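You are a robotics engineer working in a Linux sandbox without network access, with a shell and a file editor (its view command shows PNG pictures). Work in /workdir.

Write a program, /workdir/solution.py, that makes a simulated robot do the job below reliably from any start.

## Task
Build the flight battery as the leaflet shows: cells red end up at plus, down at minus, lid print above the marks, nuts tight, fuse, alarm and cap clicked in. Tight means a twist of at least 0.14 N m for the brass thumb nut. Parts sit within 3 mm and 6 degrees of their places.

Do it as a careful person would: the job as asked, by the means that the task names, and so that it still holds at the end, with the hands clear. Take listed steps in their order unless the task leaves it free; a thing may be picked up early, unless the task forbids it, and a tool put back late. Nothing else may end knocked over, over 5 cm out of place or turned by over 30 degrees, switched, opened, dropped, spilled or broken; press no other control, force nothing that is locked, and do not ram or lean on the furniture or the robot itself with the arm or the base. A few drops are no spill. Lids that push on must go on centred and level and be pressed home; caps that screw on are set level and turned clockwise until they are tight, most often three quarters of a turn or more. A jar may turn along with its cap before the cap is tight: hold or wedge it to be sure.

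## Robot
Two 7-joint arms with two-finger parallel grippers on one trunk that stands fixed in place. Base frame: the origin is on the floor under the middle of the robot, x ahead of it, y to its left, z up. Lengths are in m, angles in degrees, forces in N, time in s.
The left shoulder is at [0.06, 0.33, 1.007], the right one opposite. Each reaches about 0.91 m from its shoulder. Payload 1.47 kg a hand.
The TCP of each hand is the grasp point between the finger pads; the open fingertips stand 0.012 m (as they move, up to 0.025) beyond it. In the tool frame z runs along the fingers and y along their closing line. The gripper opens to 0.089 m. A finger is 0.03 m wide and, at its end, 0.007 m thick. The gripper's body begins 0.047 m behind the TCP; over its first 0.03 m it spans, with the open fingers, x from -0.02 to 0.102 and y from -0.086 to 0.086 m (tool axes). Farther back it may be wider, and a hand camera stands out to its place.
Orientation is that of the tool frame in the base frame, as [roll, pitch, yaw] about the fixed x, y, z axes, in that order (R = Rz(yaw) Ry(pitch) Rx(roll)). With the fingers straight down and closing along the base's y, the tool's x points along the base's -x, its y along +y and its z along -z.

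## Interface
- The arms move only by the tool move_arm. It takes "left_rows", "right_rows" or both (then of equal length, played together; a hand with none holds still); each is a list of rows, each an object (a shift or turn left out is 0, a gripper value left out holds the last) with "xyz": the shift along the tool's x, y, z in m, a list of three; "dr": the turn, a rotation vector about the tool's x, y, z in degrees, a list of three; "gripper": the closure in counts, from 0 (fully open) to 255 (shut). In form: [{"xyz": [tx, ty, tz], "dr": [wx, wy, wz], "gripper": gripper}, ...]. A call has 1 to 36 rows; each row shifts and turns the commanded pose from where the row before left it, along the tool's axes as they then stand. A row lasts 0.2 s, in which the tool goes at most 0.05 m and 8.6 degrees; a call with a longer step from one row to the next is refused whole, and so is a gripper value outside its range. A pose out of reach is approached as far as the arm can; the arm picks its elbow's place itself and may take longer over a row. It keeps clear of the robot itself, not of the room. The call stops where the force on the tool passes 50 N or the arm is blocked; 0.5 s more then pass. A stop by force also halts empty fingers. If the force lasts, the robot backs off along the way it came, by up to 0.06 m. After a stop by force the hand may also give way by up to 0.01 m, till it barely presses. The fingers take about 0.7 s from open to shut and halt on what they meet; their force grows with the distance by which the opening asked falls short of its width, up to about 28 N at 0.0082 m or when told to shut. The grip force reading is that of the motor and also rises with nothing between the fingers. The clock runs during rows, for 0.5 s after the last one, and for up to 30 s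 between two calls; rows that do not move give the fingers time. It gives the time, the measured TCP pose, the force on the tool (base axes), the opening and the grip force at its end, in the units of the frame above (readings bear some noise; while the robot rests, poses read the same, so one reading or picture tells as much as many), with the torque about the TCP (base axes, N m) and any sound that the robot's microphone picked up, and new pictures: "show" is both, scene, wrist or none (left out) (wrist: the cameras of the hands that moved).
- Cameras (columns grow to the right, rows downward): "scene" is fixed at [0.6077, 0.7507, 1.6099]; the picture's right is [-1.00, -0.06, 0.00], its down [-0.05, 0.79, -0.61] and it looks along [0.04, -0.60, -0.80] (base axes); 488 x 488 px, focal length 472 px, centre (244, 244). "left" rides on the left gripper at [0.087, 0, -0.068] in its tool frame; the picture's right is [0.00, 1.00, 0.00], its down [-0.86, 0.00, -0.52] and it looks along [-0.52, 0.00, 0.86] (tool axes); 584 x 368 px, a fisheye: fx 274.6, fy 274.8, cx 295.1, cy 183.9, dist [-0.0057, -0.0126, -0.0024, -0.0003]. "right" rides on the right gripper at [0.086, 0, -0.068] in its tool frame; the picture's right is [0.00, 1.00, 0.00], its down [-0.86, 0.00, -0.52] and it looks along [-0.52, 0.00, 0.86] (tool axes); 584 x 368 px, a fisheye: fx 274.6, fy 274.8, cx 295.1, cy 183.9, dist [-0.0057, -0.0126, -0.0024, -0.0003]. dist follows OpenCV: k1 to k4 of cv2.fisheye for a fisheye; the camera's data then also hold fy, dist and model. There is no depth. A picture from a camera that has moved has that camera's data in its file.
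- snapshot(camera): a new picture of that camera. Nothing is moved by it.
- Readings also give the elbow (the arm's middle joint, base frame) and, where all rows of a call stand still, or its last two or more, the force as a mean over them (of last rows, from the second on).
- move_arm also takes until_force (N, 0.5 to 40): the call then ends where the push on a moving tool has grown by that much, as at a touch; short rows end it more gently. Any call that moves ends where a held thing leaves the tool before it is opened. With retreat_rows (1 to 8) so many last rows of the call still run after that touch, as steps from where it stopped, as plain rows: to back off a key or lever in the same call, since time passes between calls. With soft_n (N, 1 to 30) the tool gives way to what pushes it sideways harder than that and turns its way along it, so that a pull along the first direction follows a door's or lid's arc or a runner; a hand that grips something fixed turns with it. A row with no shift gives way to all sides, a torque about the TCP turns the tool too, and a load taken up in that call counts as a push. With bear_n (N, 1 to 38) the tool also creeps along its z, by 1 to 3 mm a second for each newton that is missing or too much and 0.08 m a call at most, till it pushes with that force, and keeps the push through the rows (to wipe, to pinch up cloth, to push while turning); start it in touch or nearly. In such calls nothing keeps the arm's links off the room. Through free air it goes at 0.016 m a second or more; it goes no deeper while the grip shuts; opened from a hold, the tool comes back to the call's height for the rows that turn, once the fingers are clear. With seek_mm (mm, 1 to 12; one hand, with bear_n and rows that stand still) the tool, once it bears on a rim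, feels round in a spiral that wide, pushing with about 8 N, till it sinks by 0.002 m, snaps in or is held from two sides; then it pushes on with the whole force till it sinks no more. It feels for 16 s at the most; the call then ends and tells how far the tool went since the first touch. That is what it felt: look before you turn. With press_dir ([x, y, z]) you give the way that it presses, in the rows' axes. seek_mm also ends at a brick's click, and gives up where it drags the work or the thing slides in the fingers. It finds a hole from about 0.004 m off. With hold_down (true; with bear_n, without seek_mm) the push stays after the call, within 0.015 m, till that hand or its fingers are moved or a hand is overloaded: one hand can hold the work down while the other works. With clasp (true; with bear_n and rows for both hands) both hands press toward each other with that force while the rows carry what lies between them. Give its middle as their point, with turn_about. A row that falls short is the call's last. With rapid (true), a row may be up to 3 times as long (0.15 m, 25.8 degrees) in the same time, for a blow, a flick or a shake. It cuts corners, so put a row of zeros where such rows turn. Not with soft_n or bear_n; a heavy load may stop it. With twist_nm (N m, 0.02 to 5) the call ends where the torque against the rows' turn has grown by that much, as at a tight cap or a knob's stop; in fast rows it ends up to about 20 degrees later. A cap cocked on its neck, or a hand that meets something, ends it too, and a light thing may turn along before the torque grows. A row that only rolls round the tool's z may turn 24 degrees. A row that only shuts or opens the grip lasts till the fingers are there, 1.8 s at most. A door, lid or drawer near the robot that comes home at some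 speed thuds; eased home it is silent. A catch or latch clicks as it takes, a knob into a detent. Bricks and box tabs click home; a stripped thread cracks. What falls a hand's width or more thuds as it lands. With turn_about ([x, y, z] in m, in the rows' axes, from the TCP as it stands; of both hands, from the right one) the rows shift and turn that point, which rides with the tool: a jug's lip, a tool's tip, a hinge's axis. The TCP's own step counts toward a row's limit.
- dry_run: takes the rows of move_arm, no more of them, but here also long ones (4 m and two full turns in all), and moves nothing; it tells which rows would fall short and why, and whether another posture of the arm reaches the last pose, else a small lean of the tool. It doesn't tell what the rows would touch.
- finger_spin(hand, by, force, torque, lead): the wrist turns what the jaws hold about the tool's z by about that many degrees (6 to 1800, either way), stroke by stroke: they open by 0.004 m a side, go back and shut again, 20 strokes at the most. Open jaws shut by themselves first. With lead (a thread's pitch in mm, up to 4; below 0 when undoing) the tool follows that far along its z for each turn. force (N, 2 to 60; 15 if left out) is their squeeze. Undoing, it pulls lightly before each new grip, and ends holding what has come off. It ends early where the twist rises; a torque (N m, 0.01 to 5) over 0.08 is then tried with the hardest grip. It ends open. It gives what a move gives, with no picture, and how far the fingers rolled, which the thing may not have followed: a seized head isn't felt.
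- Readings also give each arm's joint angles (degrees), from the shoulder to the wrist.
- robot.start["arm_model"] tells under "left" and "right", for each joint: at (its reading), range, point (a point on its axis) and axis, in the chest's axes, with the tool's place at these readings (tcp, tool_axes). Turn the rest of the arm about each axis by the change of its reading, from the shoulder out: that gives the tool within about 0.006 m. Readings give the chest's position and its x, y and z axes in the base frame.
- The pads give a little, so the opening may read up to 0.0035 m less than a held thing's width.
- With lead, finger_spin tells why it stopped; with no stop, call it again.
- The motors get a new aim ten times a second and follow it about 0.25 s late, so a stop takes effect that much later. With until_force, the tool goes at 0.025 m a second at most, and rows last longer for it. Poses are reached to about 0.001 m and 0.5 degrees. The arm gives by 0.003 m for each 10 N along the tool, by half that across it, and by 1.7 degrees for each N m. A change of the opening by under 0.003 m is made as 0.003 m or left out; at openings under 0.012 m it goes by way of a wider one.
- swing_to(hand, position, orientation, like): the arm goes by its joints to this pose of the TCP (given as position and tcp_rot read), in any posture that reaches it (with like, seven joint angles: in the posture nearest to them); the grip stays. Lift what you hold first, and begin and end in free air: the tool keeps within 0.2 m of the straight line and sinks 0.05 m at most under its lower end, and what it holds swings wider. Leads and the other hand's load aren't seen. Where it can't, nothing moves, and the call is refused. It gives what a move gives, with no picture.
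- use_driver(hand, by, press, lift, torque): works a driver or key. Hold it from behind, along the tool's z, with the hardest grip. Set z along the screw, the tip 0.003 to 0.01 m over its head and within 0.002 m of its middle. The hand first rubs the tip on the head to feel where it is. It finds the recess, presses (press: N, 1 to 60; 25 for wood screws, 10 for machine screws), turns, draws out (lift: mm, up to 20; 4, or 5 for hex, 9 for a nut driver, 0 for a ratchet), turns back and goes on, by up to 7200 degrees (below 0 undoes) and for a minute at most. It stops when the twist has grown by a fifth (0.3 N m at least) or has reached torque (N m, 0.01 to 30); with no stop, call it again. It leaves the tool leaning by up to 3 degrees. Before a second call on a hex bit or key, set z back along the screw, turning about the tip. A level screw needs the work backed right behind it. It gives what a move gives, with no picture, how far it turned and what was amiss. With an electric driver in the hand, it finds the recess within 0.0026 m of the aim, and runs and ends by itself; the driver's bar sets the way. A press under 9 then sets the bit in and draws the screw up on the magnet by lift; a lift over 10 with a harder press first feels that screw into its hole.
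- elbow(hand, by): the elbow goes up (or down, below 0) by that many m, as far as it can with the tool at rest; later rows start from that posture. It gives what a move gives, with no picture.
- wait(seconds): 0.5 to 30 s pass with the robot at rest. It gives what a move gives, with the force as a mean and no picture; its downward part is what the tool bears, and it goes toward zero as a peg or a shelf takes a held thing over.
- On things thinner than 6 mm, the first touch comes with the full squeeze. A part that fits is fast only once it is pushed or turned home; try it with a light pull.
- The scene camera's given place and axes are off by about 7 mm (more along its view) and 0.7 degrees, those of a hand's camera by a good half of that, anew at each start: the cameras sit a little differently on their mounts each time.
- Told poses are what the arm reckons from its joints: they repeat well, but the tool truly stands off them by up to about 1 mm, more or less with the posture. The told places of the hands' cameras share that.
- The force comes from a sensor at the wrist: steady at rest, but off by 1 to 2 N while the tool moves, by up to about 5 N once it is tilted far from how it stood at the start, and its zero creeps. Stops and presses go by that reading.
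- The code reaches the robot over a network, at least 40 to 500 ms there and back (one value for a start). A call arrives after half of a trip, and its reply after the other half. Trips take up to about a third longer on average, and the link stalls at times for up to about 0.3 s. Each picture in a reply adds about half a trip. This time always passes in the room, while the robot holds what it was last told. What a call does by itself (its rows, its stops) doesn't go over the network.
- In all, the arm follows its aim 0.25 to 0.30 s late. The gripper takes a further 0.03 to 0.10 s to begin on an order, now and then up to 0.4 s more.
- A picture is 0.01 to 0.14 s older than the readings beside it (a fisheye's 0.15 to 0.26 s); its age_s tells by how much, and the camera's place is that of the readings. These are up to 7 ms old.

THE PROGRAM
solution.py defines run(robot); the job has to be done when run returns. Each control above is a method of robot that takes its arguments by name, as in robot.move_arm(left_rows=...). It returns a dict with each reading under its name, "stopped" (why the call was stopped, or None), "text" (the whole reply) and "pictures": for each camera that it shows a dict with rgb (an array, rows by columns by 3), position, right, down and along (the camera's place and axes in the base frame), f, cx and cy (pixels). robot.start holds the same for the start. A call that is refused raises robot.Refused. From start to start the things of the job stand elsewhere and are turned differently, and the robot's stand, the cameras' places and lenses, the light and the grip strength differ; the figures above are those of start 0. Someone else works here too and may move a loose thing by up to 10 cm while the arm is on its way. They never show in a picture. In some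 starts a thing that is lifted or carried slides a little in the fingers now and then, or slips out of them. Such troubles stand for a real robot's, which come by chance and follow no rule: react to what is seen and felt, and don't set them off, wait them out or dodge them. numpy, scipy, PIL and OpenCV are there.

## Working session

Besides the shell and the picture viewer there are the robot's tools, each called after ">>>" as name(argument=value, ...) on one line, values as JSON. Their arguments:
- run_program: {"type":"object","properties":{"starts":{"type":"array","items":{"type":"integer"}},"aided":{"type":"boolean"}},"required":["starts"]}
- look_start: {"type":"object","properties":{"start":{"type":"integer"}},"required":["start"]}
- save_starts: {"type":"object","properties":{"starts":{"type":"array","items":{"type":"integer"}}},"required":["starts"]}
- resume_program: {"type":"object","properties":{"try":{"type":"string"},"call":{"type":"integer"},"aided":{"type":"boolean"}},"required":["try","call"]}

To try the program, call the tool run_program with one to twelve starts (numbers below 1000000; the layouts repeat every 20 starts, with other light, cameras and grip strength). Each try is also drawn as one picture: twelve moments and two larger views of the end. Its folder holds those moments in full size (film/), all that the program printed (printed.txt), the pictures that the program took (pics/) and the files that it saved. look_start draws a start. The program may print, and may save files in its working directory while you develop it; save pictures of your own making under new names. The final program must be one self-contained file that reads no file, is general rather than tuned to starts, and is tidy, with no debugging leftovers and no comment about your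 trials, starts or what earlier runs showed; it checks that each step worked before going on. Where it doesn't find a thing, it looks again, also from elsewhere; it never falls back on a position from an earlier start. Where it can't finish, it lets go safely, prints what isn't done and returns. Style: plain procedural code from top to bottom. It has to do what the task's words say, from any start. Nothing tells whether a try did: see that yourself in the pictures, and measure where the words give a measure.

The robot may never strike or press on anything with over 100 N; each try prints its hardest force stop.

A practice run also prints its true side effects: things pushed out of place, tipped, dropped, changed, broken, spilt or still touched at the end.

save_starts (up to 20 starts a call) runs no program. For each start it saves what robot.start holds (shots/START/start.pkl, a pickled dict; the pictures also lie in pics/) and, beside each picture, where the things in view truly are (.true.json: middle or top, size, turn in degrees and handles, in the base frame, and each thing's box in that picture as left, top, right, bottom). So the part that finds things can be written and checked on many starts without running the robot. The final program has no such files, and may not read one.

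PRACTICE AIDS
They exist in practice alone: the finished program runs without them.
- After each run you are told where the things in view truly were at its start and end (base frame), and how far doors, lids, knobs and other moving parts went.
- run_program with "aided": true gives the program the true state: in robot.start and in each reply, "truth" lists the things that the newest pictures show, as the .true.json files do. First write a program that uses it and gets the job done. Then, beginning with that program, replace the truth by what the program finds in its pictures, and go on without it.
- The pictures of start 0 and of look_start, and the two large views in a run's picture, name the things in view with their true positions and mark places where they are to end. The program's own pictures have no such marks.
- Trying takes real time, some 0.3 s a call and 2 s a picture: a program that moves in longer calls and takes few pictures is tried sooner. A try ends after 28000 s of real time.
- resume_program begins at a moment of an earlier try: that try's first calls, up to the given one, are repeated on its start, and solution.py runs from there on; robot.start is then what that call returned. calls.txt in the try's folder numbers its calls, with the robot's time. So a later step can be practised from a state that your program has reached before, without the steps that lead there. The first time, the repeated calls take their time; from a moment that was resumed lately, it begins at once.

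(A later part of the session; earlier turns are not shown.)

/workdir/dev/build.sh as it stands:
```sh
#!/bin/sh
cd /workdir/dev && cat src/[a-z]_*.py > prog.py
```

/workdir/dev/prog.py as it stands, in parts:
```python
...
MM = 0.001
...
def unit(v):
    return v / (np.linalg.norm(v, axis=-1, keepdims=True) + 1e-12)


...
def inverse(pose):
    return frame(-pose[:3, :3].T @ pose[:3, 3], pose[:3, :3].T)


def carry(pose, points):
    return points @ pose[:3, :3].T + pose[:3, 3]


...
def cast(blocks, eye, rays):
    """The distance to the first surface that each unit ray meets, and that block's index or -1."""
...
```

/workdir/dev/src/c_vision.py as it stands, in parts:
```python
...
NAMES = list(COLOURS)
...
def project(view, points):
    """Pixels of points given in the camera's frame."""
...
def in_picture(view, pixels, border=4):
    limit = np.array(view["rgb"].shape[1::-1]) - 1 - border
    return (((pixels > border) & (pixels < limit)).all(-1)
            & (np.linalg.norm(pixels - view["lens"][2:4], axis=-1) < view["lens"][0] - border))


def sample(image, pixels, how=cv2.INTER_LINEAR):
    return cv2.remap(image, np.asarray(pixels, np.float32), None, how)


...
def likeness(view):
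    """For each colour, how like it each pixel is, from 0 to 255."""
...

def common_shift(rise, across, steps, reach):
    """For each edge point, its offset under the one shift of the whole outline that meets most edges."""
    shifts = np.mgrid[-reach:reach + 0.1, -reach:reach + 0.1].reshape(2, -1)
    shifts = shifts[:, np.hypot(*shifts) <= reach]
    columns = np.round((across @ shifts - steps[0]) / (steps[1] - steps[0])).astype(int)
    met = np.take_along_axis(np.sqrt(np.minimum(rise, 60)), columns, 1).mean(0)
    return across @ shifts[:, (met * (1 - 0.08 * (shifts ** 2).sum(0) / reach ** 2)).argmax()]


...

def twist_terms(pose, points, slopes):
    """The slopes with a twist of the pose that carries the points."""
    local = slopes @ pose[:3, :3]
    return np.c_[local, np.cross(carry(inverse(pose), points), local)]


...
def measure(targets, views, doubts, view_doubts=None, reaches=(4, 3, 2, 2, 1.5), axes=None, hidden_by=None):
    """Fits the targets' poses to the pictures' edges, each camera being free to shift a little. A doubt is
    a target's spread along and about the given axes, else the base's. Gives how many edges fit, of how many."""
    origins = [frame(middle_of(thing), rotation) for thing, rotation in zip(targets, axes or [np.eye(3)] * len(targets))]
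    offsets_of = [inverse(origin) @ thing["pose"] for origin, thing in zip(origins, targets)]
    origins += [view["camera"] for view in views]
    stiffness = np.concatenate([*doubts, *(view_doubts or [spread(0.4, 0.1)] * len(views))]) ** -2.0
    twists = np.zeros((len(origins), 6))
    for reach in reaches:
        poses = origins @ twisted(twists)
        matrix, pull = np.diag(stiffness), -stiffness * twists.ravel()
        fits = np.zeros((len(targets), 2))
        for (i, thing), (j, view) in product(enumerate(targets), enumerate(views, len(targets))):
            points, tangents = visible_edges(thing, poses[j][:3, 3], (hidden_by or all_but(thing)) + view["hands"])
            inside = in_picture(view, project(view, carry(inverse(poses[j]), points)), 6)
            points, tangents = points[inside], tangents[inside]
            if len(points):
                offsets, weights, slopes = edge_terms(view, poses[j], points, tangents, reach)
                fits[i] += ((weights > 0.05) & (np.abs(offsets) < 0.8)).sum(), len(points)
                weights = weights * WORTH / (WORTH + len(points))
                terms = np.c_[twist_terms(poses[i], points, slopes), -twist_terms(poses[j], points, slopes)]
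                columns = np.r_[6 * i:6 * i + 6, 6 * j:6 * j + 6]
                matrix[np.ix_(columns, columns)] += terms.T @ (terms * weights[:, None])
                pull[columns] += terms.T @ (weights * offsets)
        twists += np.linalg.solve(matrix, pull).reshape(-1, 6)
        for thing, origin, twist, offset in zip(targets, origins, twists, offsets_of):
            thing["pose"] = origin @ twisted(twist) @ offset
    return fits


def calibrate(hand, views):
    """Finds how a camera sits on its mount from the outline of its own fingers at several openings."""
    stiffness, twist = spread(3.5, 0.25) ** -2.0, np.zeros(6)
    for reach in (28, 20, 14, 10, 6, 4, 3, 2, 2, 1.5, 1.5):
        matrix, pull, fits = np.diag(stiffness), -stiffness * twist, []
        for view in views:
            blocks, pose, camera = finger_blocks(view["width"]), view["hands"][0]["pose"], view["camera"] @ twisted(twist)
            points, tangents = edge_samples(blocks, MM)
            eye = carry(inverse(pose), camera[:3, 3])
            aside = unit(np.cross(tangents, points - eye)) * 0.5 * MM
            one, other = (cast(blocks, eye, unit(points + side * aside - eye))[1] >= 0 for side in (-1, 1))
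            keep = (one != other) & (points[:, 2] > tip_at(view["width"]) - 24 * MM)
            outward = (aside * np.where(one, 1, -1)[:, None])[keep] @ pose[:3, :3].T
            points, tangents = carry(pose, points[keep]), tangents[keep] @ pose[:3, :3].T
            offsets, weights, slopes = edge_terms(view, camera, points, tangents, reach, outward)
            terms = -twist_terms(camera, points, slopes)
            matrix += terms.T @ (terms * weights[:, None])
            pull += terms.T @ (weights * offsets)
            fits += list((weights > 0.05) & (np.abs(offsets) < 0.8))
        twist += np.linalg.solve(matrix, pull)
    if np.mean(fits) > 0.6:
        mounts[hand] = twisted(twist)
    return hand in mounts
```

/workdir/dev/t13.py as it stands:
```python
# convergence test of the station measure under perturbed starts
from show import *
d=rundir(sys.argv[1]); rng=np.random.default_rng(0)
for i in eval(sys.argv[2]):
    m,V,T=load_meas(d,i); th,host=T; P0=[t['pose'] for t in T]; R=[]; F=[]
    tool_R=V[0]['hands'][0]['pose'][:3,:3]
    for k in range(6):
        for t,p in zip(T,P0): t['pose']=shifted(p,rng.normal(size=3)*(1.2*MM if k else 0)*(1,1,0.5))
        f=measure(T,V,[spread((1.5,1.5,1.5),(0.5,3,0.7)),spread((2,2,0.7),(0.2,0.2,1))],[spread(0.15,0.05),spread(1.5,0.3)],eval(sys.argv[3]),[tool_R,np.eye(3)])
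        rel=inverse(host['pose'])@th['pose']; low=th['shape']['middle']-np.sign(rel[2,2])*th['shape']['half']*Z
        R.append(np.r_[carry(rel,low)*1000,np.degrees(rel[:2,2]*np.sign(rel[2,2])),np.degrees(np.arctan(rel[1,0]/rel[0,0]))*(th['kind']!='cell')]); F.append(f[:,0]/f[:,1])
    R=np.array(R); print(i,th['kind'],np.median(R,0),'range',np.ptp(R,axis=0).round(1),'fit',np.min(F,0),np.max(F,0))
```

```bash
cd /workdir/dev; python - <<'E'
s=open('src/c_vision.py').read()
a=s.index('def common_shift'); b=s.index('def twist_terms')
s=s[:a]+'''def edge_lines(view, camera, points, tangents):
    """For edge points in the base frame: their pixels, the picture's directions across them, and how many
    pixels they go that way as they move along each axis."""
    back = inverse(camera)
    pixels = project(view, carry(back, points))
    slopes = np.stack([project(view, carry(back, points + 1e-5 * axis)) - pixels for axis in (X, Y, Z)], -1) / 1e-5
    across = unit(np.einsum("nij,nj->ni", slopes, tangents))[:, ::-1] * (-1, 1)
    return pixels, across, np.einsum("ni,nij->nj", across, slopes)


def rises(view, pixels, across, steps):
    """How the colour changes at steps across each edge point."""
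    line = pixels[:, None] + across[:, None] * np.r_[steps[0] - 0.5, steps, steps[-1] + 0.5][:, None]
    corner = np.clip(line.min((0, 1)) - 5, 0, np.array(view["rgb"].shape[1::-1]) - 8).astype(int)
    right, bottom = np.maximum(line.max((0, 1)) + 6, corner + 8).astype(int)
    image = cv2.GaussianBlur(view["rgb"][corner[1]:bottom, corner[0]:right].astype(np.float32), (0, 0), 0.6)
    along = across[:, None, ::-1] * (1, -1)
    profile = sum(sample(image, line - corner + side * along, cv2.INTER_CUBIC) for side in (-0.7, 0.7)) / 2
    return profile[:, 2:] - profile[:, :-2]


def likely_offsets(view, thing, eye, points, lines, reach):
    """The edge points' offsets under the one shift of a thing that puts its colours on the right sides of them."""
    pixels, across, slopes = lines
    steps, back, blocks = np.arange(-reach - 4, reach + 4.1, 0.5), inverse(thing["pose"]), thing["shape"]["blocks"]
    names = np.array([NAMES.index(block["colour"]) if block["colour"] != "hole" else -1 for block in blocks] + [-1])
    sides = [names[cast(blocks, carry(back, eye), unit(points + side * unit(slopes) - eye) @ back[:3, :3].T)[1]]
             for side in (-0.6 * MM, 0.6 * MM)]
    votes = 0.06 * np.sqrt(np.minimum(np.linalg.norm(rises(view, pixels, across, steps), axis=2), 60))
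    for sign, colours in zip((-1, 1), sides):
        for colour in set(colours[(sides[0] != sides[1]) & (colours >= 0)]):
            rows = (colours == colour) & (sides[0] != sides[1])
            like = sample(likeness(view)[colour], pixels[rows, None] + across[rows, None] * steps[:, None])
            like = np.minimum(like / 80, 1)
            votes[rows] += sign * ndimage.correlate1d(like, np.sign(np.arange(-8, 9)) / 8, mode="nearest")
    shifts = np.mgrid[-7:8, -7:8, -7:8].reshape(3, -1) / 7
    shifts = shifts[:, np.linalg.norm(shifts, axis=0) <= 1]
    offsets = np.clip(slopes @ shifts * reach / np.median(np.linalg.norm(slopes, axis=1)), -reach - 4, reach + 4)
    met = np.take_along_axis(votes, np.round(2 * (offsets - steps[0])).astype(int), 1).mean(0)
    return offsets[:, (met - 0.04 * (shifts ** 2).sum(0)).argmax()]


def edge_offsets(view, lines, reach, likely=0, outward=None):
    """How many pixels across each edge point the picture's edge lies, and the weight of that. With outward,
    only steps from dark to light that way count."""
    pixels, across, slopes = lines
    pixels, steps = pixels + across * np.reshape(likely, (-1, 1)), np.arange(-reach - 0.5, reach + 0.6, 0.5)
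    rise = rises(view, pixels, across, steps)
    if outward is None:
        rise = np.linalg.norm(rise, axis=2)
    else:
        rise = np.maximum(rise.sum(2) * np.sign((slopes * outward).sum(1))[:, None], 0)
    before, at, after, steps = rise[:, :-2], rise[:, 1:-1], rise[:, 2:], steps[1:-1]
    merit = np.sqrt(at) * (at >= before) * (at >= after) * np.exp(-(steps / reach) ** 2)
    peak = np.arange(len(pixels)), merit.argmax(1)
    offsets = steps[peak[1]] + ((before - after) / 4 / np.minimum(before - 2 * at + after, -1e-6))[peak]
    weights = np.clip((at[peak] - 3) / 15, 0, 1) * (merit[peak] > 0) * in_picture(view, pixels, reach + 3)
    return likely + offsets, weights / (1 + (4 * offsets / reach) ** 2) * (2 / reach) ** 2


'''+s[b:]
s=s.replace('''                offsets, weights, slopes = edge_terms(view, poses[j], points, tangents, reach)
''','''                lines = edge_lines(view, poses[j], points, tangents)
                likely = likely_offsets(view, thing, poses[j][:3, 3], points, lines, reach) if reach > 4 else 0
                offsets, weights = edge_offsets(view, lines, min(reach, 4), likely)
''').replace("np.c_[twist_terms(poses[i], points, slopes), -twist_terms(poses[j], points, slopes)]","np.c_[twist_terms(poses[i], points, lines[2]), -twist_terms(poses[j], points, lines[2])]")
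s=s.replace('''            offsets, weights, slopes = edge_terms(view, camera, points, tangents, reach, outward)
            terms = -twist_terms(camera, points, slopes)
''','''            lines = edge_lines(view, camera, points, tangents)
            offsets, weights = edge_offsets(view, lines, reach, outward=outward)
            terms = -twist_terms(camera, points, lines[2])
''')
open('src/c_vision.py','w').write(s)
s=open('off.py').read()
s+='''
def edge_terms(view,cam,pts,tan,reach):
    l=edge_lines(view,cam,pts,tan); return (*edge_offsets(view,l,reach),l[2])
'''
open('off.py','w').write(s)
E
./build.sh; time python t13.py 009 '[8,10,12,40,41,42,43,44,45,48,62,63,64,65,68,69,70,71,86,87,88,89,90,91]' '(10,6,3,2,2,1.5)'
```

```text
8 cell [-62.72   1.8   90.35   0.05  -1.04   0.  ] range [0.5 0.1 0.2 0.5 0.1 0. ] fit [0.71 0.84] [0.76 0.85]
10 cell [-63.35   0.27  20.62   1.49   0.03   0.  ] range [0.2 0.1 0.2 0.1 0.  0. ] fit [0.81 0.81] [0.84 0.81]
12 cell [-63.71   0.36  21.2    0.68   0.27   0.  ] range [0.3 0.1 0.2 0.2 0.1 0. ] fit [0.84 0.8 ] [0.86 0.82]
40 cell [36.55 -0.19 92.98 -0.04  0.    0.  ] range [0.4 0.1 0.5 0.3 0.  0. ] fit [0.76 0.83] [0.78 0.84]
41 cell [39.04 -0.62 85.44 -0.2   0.14  0.  ] range [0.3 0.1 0.5 0.1 0.  0. ] fit [0.72 0.8 ] [0.75 0.82]
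42 cell [38.53 -0.26 84.49  0.56  0.32  0.  ] range [0.6 0.1 0.8 0.4 0.  0. ] fit [0.72 0.81] [0.74 0.82]
43 cell [38.93  0.22 18.71  0.09 -0.04  0.  ] range [0.9 0.1 0.5 0.8 0.1 0. ] fit [0.73 0.79] [0.77 0.81]
44 cell [39.03  0.01 18.45  1.21  0.29  0.  ] range [0.9 0.2 0.4 0.5 0.1 0. ] fit [0.72 0.8 ] [0.77 0.82]
45 cell [39.02 -0.34 17.96  0.7   0.25  0.  ] range [0.2 0.  0.2 0.2 0.1 0. ] fit [0.74 0.77] [0.77 0.8 ]
48 cell [36.86 -0.1  21.78  0.   -0.7   0.  ] range [1.7 0.3 4.8 3.4 0.9 0. ] fit [0.63 0.8 ] [0.76 0.82]
62 grid [ -1.27  -0.11 137.64  -0.18   0.18   0.06] range [0.2 0.1 0.4 0.1 0.  0. ] fit [0.73 0.68] [0.74 0.7 ]
63 grid [  0.07   0.34 129.82   0.03   0.56   0.16] range [0.3 0.2 0.8 0.2 0.1 0.1] fit [0.73 0.73] [0.74 0.74]
64 grid [  0.    -0.47 123.16  -0.12  -0.46   0.1 ] range [0.2 0.7 1.1 0.1 0.1 0.2] fit [0.69 0.71] [0.72 0.73]
65 grid [ -0.33  -0.07 123.71  -0.23   0.25  -0.36] range [0.7 0.3 0.5 0.2 0.1 0.1] fit [0.71 0.72] [0.74 0.75]
68 link [-48.08  -0.63  24.28   0.08   0.57  -0.36] range [0.4 0.3 0.3 0.5 0.2 0.4] fit [0.72 0.79] [0.79 0.8 ]
69 link [-49.8    0.11  20.46  -0.98   0.33   0.72] range [0.4 0.3 0.4 0.3 0.  0.4] fit [0.69 0.78] [0.73 0.79]
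70 link [-50.79  -0.75  14.43   0.03   0.63  -0.05] range [0.3 0.3 0.2 0.1 0.1 0.3] fit [0.6  0.78] [0.63 0.8 ]
71 link [-50.52  -0.06  13.97   0.03  -0.07  -0.11] range [0.3 0.6 0.4 0.4 0.  0.2] fit [0.63 0.79] [0.69 0.81]
86 panel [ -2.66 -14.8  110.24   0.56   0.7    0.23] range [0.5 0.1 0.2 0.2 0.3 0.1] fit [0.91 0.83] [0.94 0.84]
87 panel [ -0.57 -16.15 104.26   0.1    0.24   0.08] range [1.4 0.3 0.9 0.3 0.1 0.1] fit [0.94 0.86] [0.97 0.88]
88 panel [  1.5  -16.64  61.6   -0.78   0.29  -0.1 ] range [1.9 0.6 2.5 1.3 0.6 0.1] fit [0.9  0.73] [0.93 0.78]
89 panel [ -0.28 -15.36  58.41  -0.56   0.72  -0.15] range [1.  0.5 2.1 1.4 0.4 0.1] fit [0.86 0.76] [0.9  0.81]
90 panel [ -3.6  -15.46  56.39   1.77   0.46   0.34] range [2.3 0.7 3.3 1.4 0.4 0.1] fit [0.86 0.78] [0.98 0.81]
91 panel [ -3.07 -15.19  56.26   1.02   0.26   0.2 ] range [1.7 0.6 2.3 1.3 0.4 0.1] fit [0.85 0.76] [0.96 0.84]
real	0m26.807s
user	0m26.316s
sys	0m0.246s
```

```bash
cd /workdir; ls dev dev/src; wc -l dev/src/*.py
```

```text
dev:
__pycache__
a.png
b.png
brief.sh
build.sh
c.png
cache
cal6.pkl
colours.pkl
d.png
d1.py
d2.py
d3.py
d4.py
dbg.py
dims.py
fcal.pkl
finger.py
fitdims.py
kin.py
lib.py
off.py
prog.py
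sheet.py
sheet0.png
sheet1.png
sheet2.png
sheet3.png
sheet4.png
show.py
src
t1.py
t10.py
t11.py
t12.py
t13.py
t2.py
t3.py
t4.py
t5.py
t6.py
t7.py
t8.py
t9.py
trace.txt

dev/src:
a_geometry.py
b_shapes.py
c_vision.py
d_motion.py
e_grasps.py
f_handling.py
g_task.py
  234 dev/src/a_geometry.py
  121 dev/src/b_shapes.py
  469 dev/src/c_vision.py
  284 dev/src/d_motion.py
  183 dev/src/e_grasps.py
  194 dev/src/f_handling.py
  216 dev/src/g_task.py
 1701 total
```

```bash
cd /workdir/dev/src; cat a_geometry.py b_shapes.py
```

```text
"""Builds the flight battery: finds each part with the hand cameras, then fits it."""
from functools import lru_cache
from itertools import product

import cv2
import numpy as np
from scipy import ndimage
from scipy.spatial.transform import Rotation

MM = 0.001
DEGREE = np.pi / 180
TABLE = 0.740
X, Y, Z = np.eye(3)
HANDS = ("left", "right")
OTHER = {"left": "right", "right": "left"}

readings = {}  # the robot's latest readings
holding = {}   # for a hand that holds something: the thing and its pose in the tool frame
mounts = {}    # each camera's offset from its told place
whites = {}    # how each camera sees the table's grey
things = []    # all that has been found


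# ---------------------------------------------------------------- poses

def unit(v):
    return v / (np.linalg.norm(v, axis=-1, keepdims=True) + 1e-12)


def turn(axis, degrees):
    return cv2.Rodrigues(unit(np.array(axis, float)) * degrees * DEGREE)[0]


def turn_vector(rotation):
    return Rotation.from_matrix(rotation).as_rotvec()


def angle_between(a, b):
    return np.degrees(np.arccos(np.clip(np.dot(unit(a), unit(b)), -1, 1)))


def turn_onto(a, b):
    """The shortest turn that takes direction a onto direction b."""
    axis = np.cross(a, b)
    return turn(axis if np.linalg.norm(axis) > 1e-9 else np.cross(a, X + 0.01 * Y), angle_between(a, b))


def frame(position=(0, 0, 0), rotation=np.eye(3)):
    pose = np.eye(4)
    pose[:3, :3], pose[:3, 3] = rotation, position
    return pose


def inverse(pose):
    return frame(-pose[:3, :3].T @ pose[:3, 3], pose[:3, :3].T)


def carry(pose, points):
    return points @ pose[:3, :3].T + pose[:3, 3]


def shifted(pose, shift):
    return frame(pose[:3, 3] + shift, pose[:3, :3])


def twisted(twists):
    """Poses from twists: a shift and a rotation vector each."""
    flat = np.reshape(twists, (-1, 6))
    poses = np.tile(np.eye(4), (len(flat), 1, 1))
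    poses[:, :3, :3], poses[:, :3, 3] = Rotation.from_rotvec(flat[:, 3:]).as_matrix(), flat[:, :3]
    return poses.reshape(np.shape(twists)[:-1] + (4, 4))


def twist_between(start, end):
    """The twist, in the start's own axes, that leads to the end."""
    step = inverse(start) @ end
    return np.r_[step[:3, 3], turn_vector(step[:3, :3])]


def spread(mm, degrees):
    return np.r_[np.broadcast_to(mm, 3) * MM, np.broadcast_to(degrees, 3) * DEGREE]


# ---------------------------------------------------------------- bodies made of blocks

def box(colour, x, y, z):
    """A block given by its ranges in mm; one number stands for a range about zero."""
    spans = np.array([(-s, s) if np.isscalar(s) else sorted(s) for s in (x, y, z)], float) * MM
    return {"colour": colour, "round": False, "mid": spans.mean(1), "half": np.ptp(spans, axis=1) / 2}


def slab(colour, middle, half, z):
    """A block given by its middle and half sizes in plan."""
    return box(colour, *[(m - h, m + h) for m, h in zip(middle, half)], z)


def rod(colour, x, radius, z):
    """An upright cylinder on the x axis."""
    return {**slab(colour, (x, 0), (radius, radius), z), "round": True}


def mirrored(axis, *blocks):
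    return [{**block, "mid": block["mid"] * flip} for block in blocks for flip in (1, 1 - 2 * axis)]


def distance_to(block, points):
    """Signed distance from points to a block's surface."""
    a, b, c = (np.abs(points[..., k] - block["mid"][k]) - block["half"][k] for k in range(3))
    if block["round"]:
        a = np.hypot(a + block["half"][0], b + block["half"][1]) - block["half"][0]
        b = np.minimum(a, 0)
    outside = np.sqrt(np.maximum(a, 0) ** 2 + np.maximum(b, 0) ** 2 + np.maximum(c, 0) ** 2)
    return outside + np.minimum(np.maximum(np.maximum(a, b), c), 0)


def block_at(blocks, points):
    """Index of the block that fills each point, or -1; a hole cuts the blocks before it."""
    found = np.full(points.shape[:-1], -1)
    for index, block in enumerate(blocks):
        found[distance_to(block, points) < 0] = -1 if block["colour"] == "hole" else index
    return found


def passage(block, eye, rays):
    """How far along the rays a block begins and ends."""
    start, half = (eye - block["mid"]).astype(np.float32), block["half"].astype(np.float32)
    middle, reach = -start[:, None] / rays, half[:, None] / np.abs(rays)
    if not block["round"]:
        return (middle - reach).max(0), (middle + reach).min(0)
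    flat = rays[0] ** 2 + rays[1] ** 2
    nearest = -(start[0] * rays[0] + start[1] * rays[1]) / flat
    miss = (start[0] * rays[1] - start[1] * rays[0]) ** 2 / flat
    chord = np.sqrt(np.maximum(half[0] ** 2 - miss, 0) / flat)
    return np.maximum(middle[2] - reach[2], nearest - chord), np.minimum(middle[2] + reach[2], nearest + chord)


def cast(blocks, eye, rays):
    """The distance to the first surface that each unit ray meets, and that block's index or -1."""
    rays = np.ascontiguousarray(np.where(np.abs(rays) < 1e-7, 1e-7, rays).T, np.float32)
    passages = [passage(block, eye, rays) for block in blocks]
    holes = [(k, *passages[k]) for k, block in enumerate(blocks) if block["colour"] == "hole"]
    depth, found = np.full(rays.shape[1], np.inf, np.float32), np.full(rays.shape[1], -1)
    for index, (block, (enter, leave)) in enumerate(zip(blocks, passages)):
        if block["colour"] != "hole":
            for _, begin, end in 2 * [hole for hole in holes if hole[0] > index]:
                enter = np.where((begin - 0.01 * MM < enter) & (enter < end), end, enter)
            hit = (enter > 0) & (enter < leave - 0.01 * MM) & (enter < depth + 0.01 * MM)
            depth[hit], found[hit] = enter[hit], index
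    return depth, found


def steps_across(half, spacing):
    count = max(1, round(2 * half / spacing))
    return (np.arange(count) + 0.5) / count * 2 - 1


def outwards(radius, spacing):
    angles = np.pi * steps_across(max(np.pi * radius, 4 * spacing), spacing)
    return np.c_[np.cos(angles), np.sin(angles), 0 * angles]


def rim_samples(block, spacing):
    """Rows of (place in block units, normal of one face, normal of the other) along a block's edges."""
    if block["round"]:
        return [(out + end, out, end) for out in outwards(block["half"][0], spacing) for end in (Z, -Z)]
    return [(t * along + a + b, a, b)
            for k, (along, one, other) in enumerate(((X, Y, Z), (Y, Z, X), (Z, X, Y)))
            for t in steps_across(block["half"][k], spacing) for a in (one, -one) for b in (other, -other)]


def edge_samples(blocks, spacing):
    """Points and tangents of the outer edges and colour borders of a body."""
    colours = np.array([block["colour"] for block in blocks] + ["hole"])
    points, tangents = [], []
    for index, block in enumerate(blocks):
        place, one, other = np.array(rim_samples(block, spacing)).transpose(1, 0, 2)
        at = block["mid"] + place * block["half"]
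        around = np.array([block_at(blocks, at + 0.2 * MM * (a * one + b * other))
                           for a in (-1, 1) for b in (-1, 1)])
        filled = (around >= 0).sum(0)
        mixed = ((around >= 0) & (colours[around] != block["colour"])).any(0)
        if block["colour"] == "hole":
            keep = filled == 1
        else:
            keep = (around[0] == index) & ((filled == 1) | (mixed & (filled < 4)))
        points.append(at[keep])
        tangents.append(np.cross(one, other)[keep])
    return np.concatenate(points), np.concatenate(tangents)


def outline_samples(shape, eye):
    """The edge samples of a body, with the flanks of its cylinders as the eye sees them."""
    points, tangents = ([part] for part in shape["edges"])
    for block in shape["blocks"]:
        towards = (eye - block["mid"]) * [1, 1, 0]
        cosine = block["half"][0] / (np.linalg.norm(towards) + 1e-9)
        if block["round"] and block["colour"] != "hole" and cosine < 1 and block["half"][2] > MM:
            heights = steps_across(block["half"][2], shape["spacing"])[:, None] * block["half"][2] * Z
            for side in (-1, 1):
                out = cosine * unit(towards) + side * np.sqrt(1 - cosine ** 2) * np.cross(Z, unit(towards))
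                points.append(block["mid"] + out * block["half"][0] + heights)
                tangents.append(np.tile(Z, (len(heights), 1)))
    return np.concatenate(points), np.concatenate(tangents)


def face_samples(block, spacing):
    """Rows of (place in block units, normal scaled by the area it stands for) on a block's faces."""
    half, rows = block["half"], []
    if block["round"]:
        around, heights = outwards(half[0], spacing), steps_across(half[2], spacing)
        area = 4 * np.pi * half[0] * half[2] / len(around) / len(heights)
        rows += [(out + t * Z, out * area) for out in around for t in heights]
    for i, j, k in [(0, 1, 2)] if block["round"] else [(0, 1, 2), (1, 2, 0), (2, 0, 1)]:
        cells = list(product(steps_across(half[i], spacing), steps_across(half[j], spacing)))
        area, axes = 4 * half[i] * half[j] / len(cells), np.eye(3)
        rows += [(a * axes[i] + b * axes[j] + side * axes[k], side * axes[k] * area)
                 for a, b in cells for side in (-1, 1) if not block["round"] or np.hypot(a, b) < 1]
    return rows


def surface_samples(blocks, spacing):
    """Points, area-scaled normals and colours of a body's outer faces, sorted by colour."""
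    points, normals, colours = [], [], []
    for index, block in sorted(enumerate(blocks), key=lambda item: item[1]["colour"]):
        place, normal = np.array(face_samples(block, spacing)).transpose(1, 0, 2)
        at = block["mid"] + place * block["half"]
        under, over = (block_at(blocks, at + side * 0.1 * MM * unit(normal)) for side in (-1, 1))
        keep = (over < 0) & (under == index)
        points += list(at[keep])
        normals += list(normal[keep])
        colours += [block["colour"]] * keep.sum()
    return np.array(points), np.array(normals), np.array(colours)


# ---------------------------------------------------------------- the parts
# Sizes are in mm. Each part's x runs along the pack, y across it and z up, as it is fitted.
# The base's marks face -y and begin with plus at -x.

WELLS = [-62.5 + 25 * k for k in range(6)]
WINDOWS = (-50, 0, 50)
STUD = 89
SOCKETS = {"fuse": -41.5, "alarm": -0.6, "cap": 38.5}
BLOCKS = {
    "base": [box("orange", 99, 21, (0, 18)), *mirrored(X, box("orange", (75, 99), 21, (18, 55))),
             *[rod("hole", x, 10.9, (4, 18)) for x in WELLS], *mirrored(Y, box("hole", 80, (14.4, 18), (5, 55))),
             *mirrored(X, rod("steel", STUD, 2.4, (55, 120)))],
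    "cell": [rod("blue", 0, 10.5, (0, 61)), rod("red", 0, 10.5, (61, 69.5)),
             rod("steel", 0, 4.5, (69, 70)), rod("steel", 0, 9, (0, 0.5))],
    "grid": [box("slate", 77, 14, (0, 10)), *mirrored(X, box("slate", (77, 99), 14, (0, 25))),
             *[slab("hole", (x, 0), (21.5, 7.5), (0, 10)) for x in WINDOWS],
             *mirrored(X, rod("hole", STUD, 2.7, (0, 25)))],
    "link": [box("orange", 21, 7, (0, 1.2)), box("red", 9, 2.8, (1.2, 16))],
    "panel": [box("lime", 79, 1.5, (0, 89))],
    "lid": [box("orange", 99, 21, (0, 12)), *mirrored(X, rod("hole", STUD, 2.7, (0, 12))),
            *[slab(colour, (SOCKETS[plug], 0), half, (12, 20)) for plug, outer, rim, slot in
              (("fuse", "black", (15.7, 4), (13, 1)), ("alarm", "white", (12, 5.9), (8.8, 2.4)),
               ("cap", "yellow", (10, 6), (7.3, 3))) for colour, half in ((outer, rim), ("hole", slot))]],
    "nut": [rod("brass", 0, 10, (4.5, 15)), rod("brass", 0, 6.3, (0, 4.5)), rod("hole", 0, 2.6, (0, 15))],
    "fuse": [box("green", 14.5, 4, (0, 20)), *mirrored(X, box("steel", (4.4, 12.5), 0.5, (-7.6, 0)))],
    "alarm": [box("black", 11.8, 6.8, (0, 19.6)), box("white", 8.6, 2, (-6.2, 0)),
              *mirrored(X, rod("white", 5.8, 4.3, (19.6, 21.4)))],
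    "cap": [box("yellow", 9.3, 5, (0, 16)), box("yellow", 6.8, 2.4, (-7, 0))],
    "tray": [box("wood", 125, 145, (0, 8)),
             *[slab(colour, (x, -68), (a - wall, b - wall), (8, 16))
               for x, a, b in ((75, 17.6, 5.4), (0, 11.6, 7.6), (-75, 13.3, 7))
               for colour, wall in (("wood", 0), ("hole", 4.1))]],
    "rack": [box("wood", 110, 145, (0, 8)),
             *[slab(colour, middle, (half, half), (8, 18)) for middle in product((-60, 0, 60), (-110, -45))
               for colour, half in (("wood", 15.6), ("hole", 11.9))],
             *[slab(colour, (0, y), half, (8, 20)) for y in (46.5, 118)
               for colour, half in (("wood", (86, 7.4)), ("hole", (80.5, 2.2)))]],
}
BOARDS = ("tray", "rack")
KEY_COLOURS = {"link": "red"}  # what shows a part from afar, where that isn't its first block


def tip_at(width):
    """How far the fingertips stand beyond the TCP at an opening."""
    return np.sqrt(0.055 ** 2 - (width / 2 - 0.0089) ** 2) - 0.031


def finger_blocks(width):
    pad, tip = width / 2 / MM + 0.15, tip_at(width) / MM
    return mirrored(Y, box("black", (-15.5, 12.2), (pad, pad + 1.6), (tip - 38, tip)),
                    box("black", 15, (pad + 1.6, pad + 6.9), (tip - 39, tip - 1.2)),
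                    box("black", 7, (pad + 6.9, pad + 13.8), (tip - 39, tip - 10.3)))


def hand_blocks(width):
    """The gripper with its linkage and camera, in the tool frame."""
    pad, tip = width / 2 / MM, tip_at(width) / MM
    linkage = mirrored(Y, box("black", 17, (pad + 1, pad + 19), (tip - 50, tip - 33)),
                       box("black", 17, (pad / 2, pad + 34), (tip - 62, tip - 44)),
                       box("black", 17, (pad / 4, min(pad + 50, 87)), (-85, tip - 54)))
    return finger_blocks(width) + linkage + [
        box("black", (-24, 30), 54, (-100, -47)), box("black", 40, 54, (-165, -100)),
        box("black", (-63, -30), 30, (-122, -78)), box("black", (30, 90), 18, (-130, -90)),
        box("black", (70, 118), 24, (-102, -56))]


def body_of(blocks, spacing):
    edges = edge_samples(blocks, spacing)
    middle = (edges[0].min(0) + edges[0].max(0)) / 2
    corners = [block["mid"] + block["half"] * np.array(place) for block in blocks if block["colour"] != "hole"
               for place in ([out + end for out in outwards(1, 0.4) for end in (Z, -Z)] if block["round"]
                             else product((-1, 1), repeat=3))]
    return {"blocks": blocks, "spacing": spacing, "edges": edges, "middle": middle,
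            "corners": np.r_[corners, edges[0][::7]],
            "half": np.ptp(edges[0], axis=0) / 2, "radius": np.linalg.norm(edges[0] - middle, axis=1).max()}


@lru_cache(maxsize=None)
def hand_shape(width_mm):
    shape = body_of(hand_blocks(width_mm * MM), 12 * MM)
    return {**shape, "skin": np.r_[shape["corners"], shape["edges"][0]]}


def sphere_directions(count):
    heights = steps_across(1, 2 / count)
    angles, radii = np.arange(count) * np.pi * (3 - np.sqrt(5)), np.sqrt(1 - heights ** 2)
    return np.c_[radii * np.cos(angles), radii * np.sin(angles), heights]


SIGHTS = sphere_directions(120)


@lru_cache(maxsize=None)
def shape_of(kind):
    """A part's blocks and samples, with the area that each sample shows toward each line of sight."""
    blocks = BLOCKS[kind]
    size = np.sqrt(np.prod(np.sort(2 * blocks[0]["half"])[1:]))
    shape = body_of(blocks, np.clip(size / 30, 1 * MM, 3 * MM))
    points, normals, colours = surface_samples(blocks, min(size / 11, 12 * MM))
    areas = []
    for sight in SIGHTS:
        rays = points - shape["middle"] - sight
        free = cast(blocks, shape["middle"] + sight, unit(rays))[0] > np.linalg.norm(rays, axis=1) - MM
        areas.append(np.maximum(normals @ sight, 0) * free)
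    skin = np.r_[surface_samples(blocks, min(size / 8, 8 * MM))[0], edge_samples(blocks, 3 * MM)[0]]
    return {**shape, "points": points.astype(np.float32), "colours": colours, "skin": skin,
            "areas": np.array(areas, np.float32) / np.sum(areas, axis=1).mean()}


def new_thing(kind, pose):
    return {"kind": kind, "shape": shape_of(kind), "pose": pose}


def middle_of(thing):
    return carry(thing["pose"], thing["shape"]["middle"])


def all_but(*left_out):
    return [thing for thing in things if not any(thing is other for other in left_out)]
```

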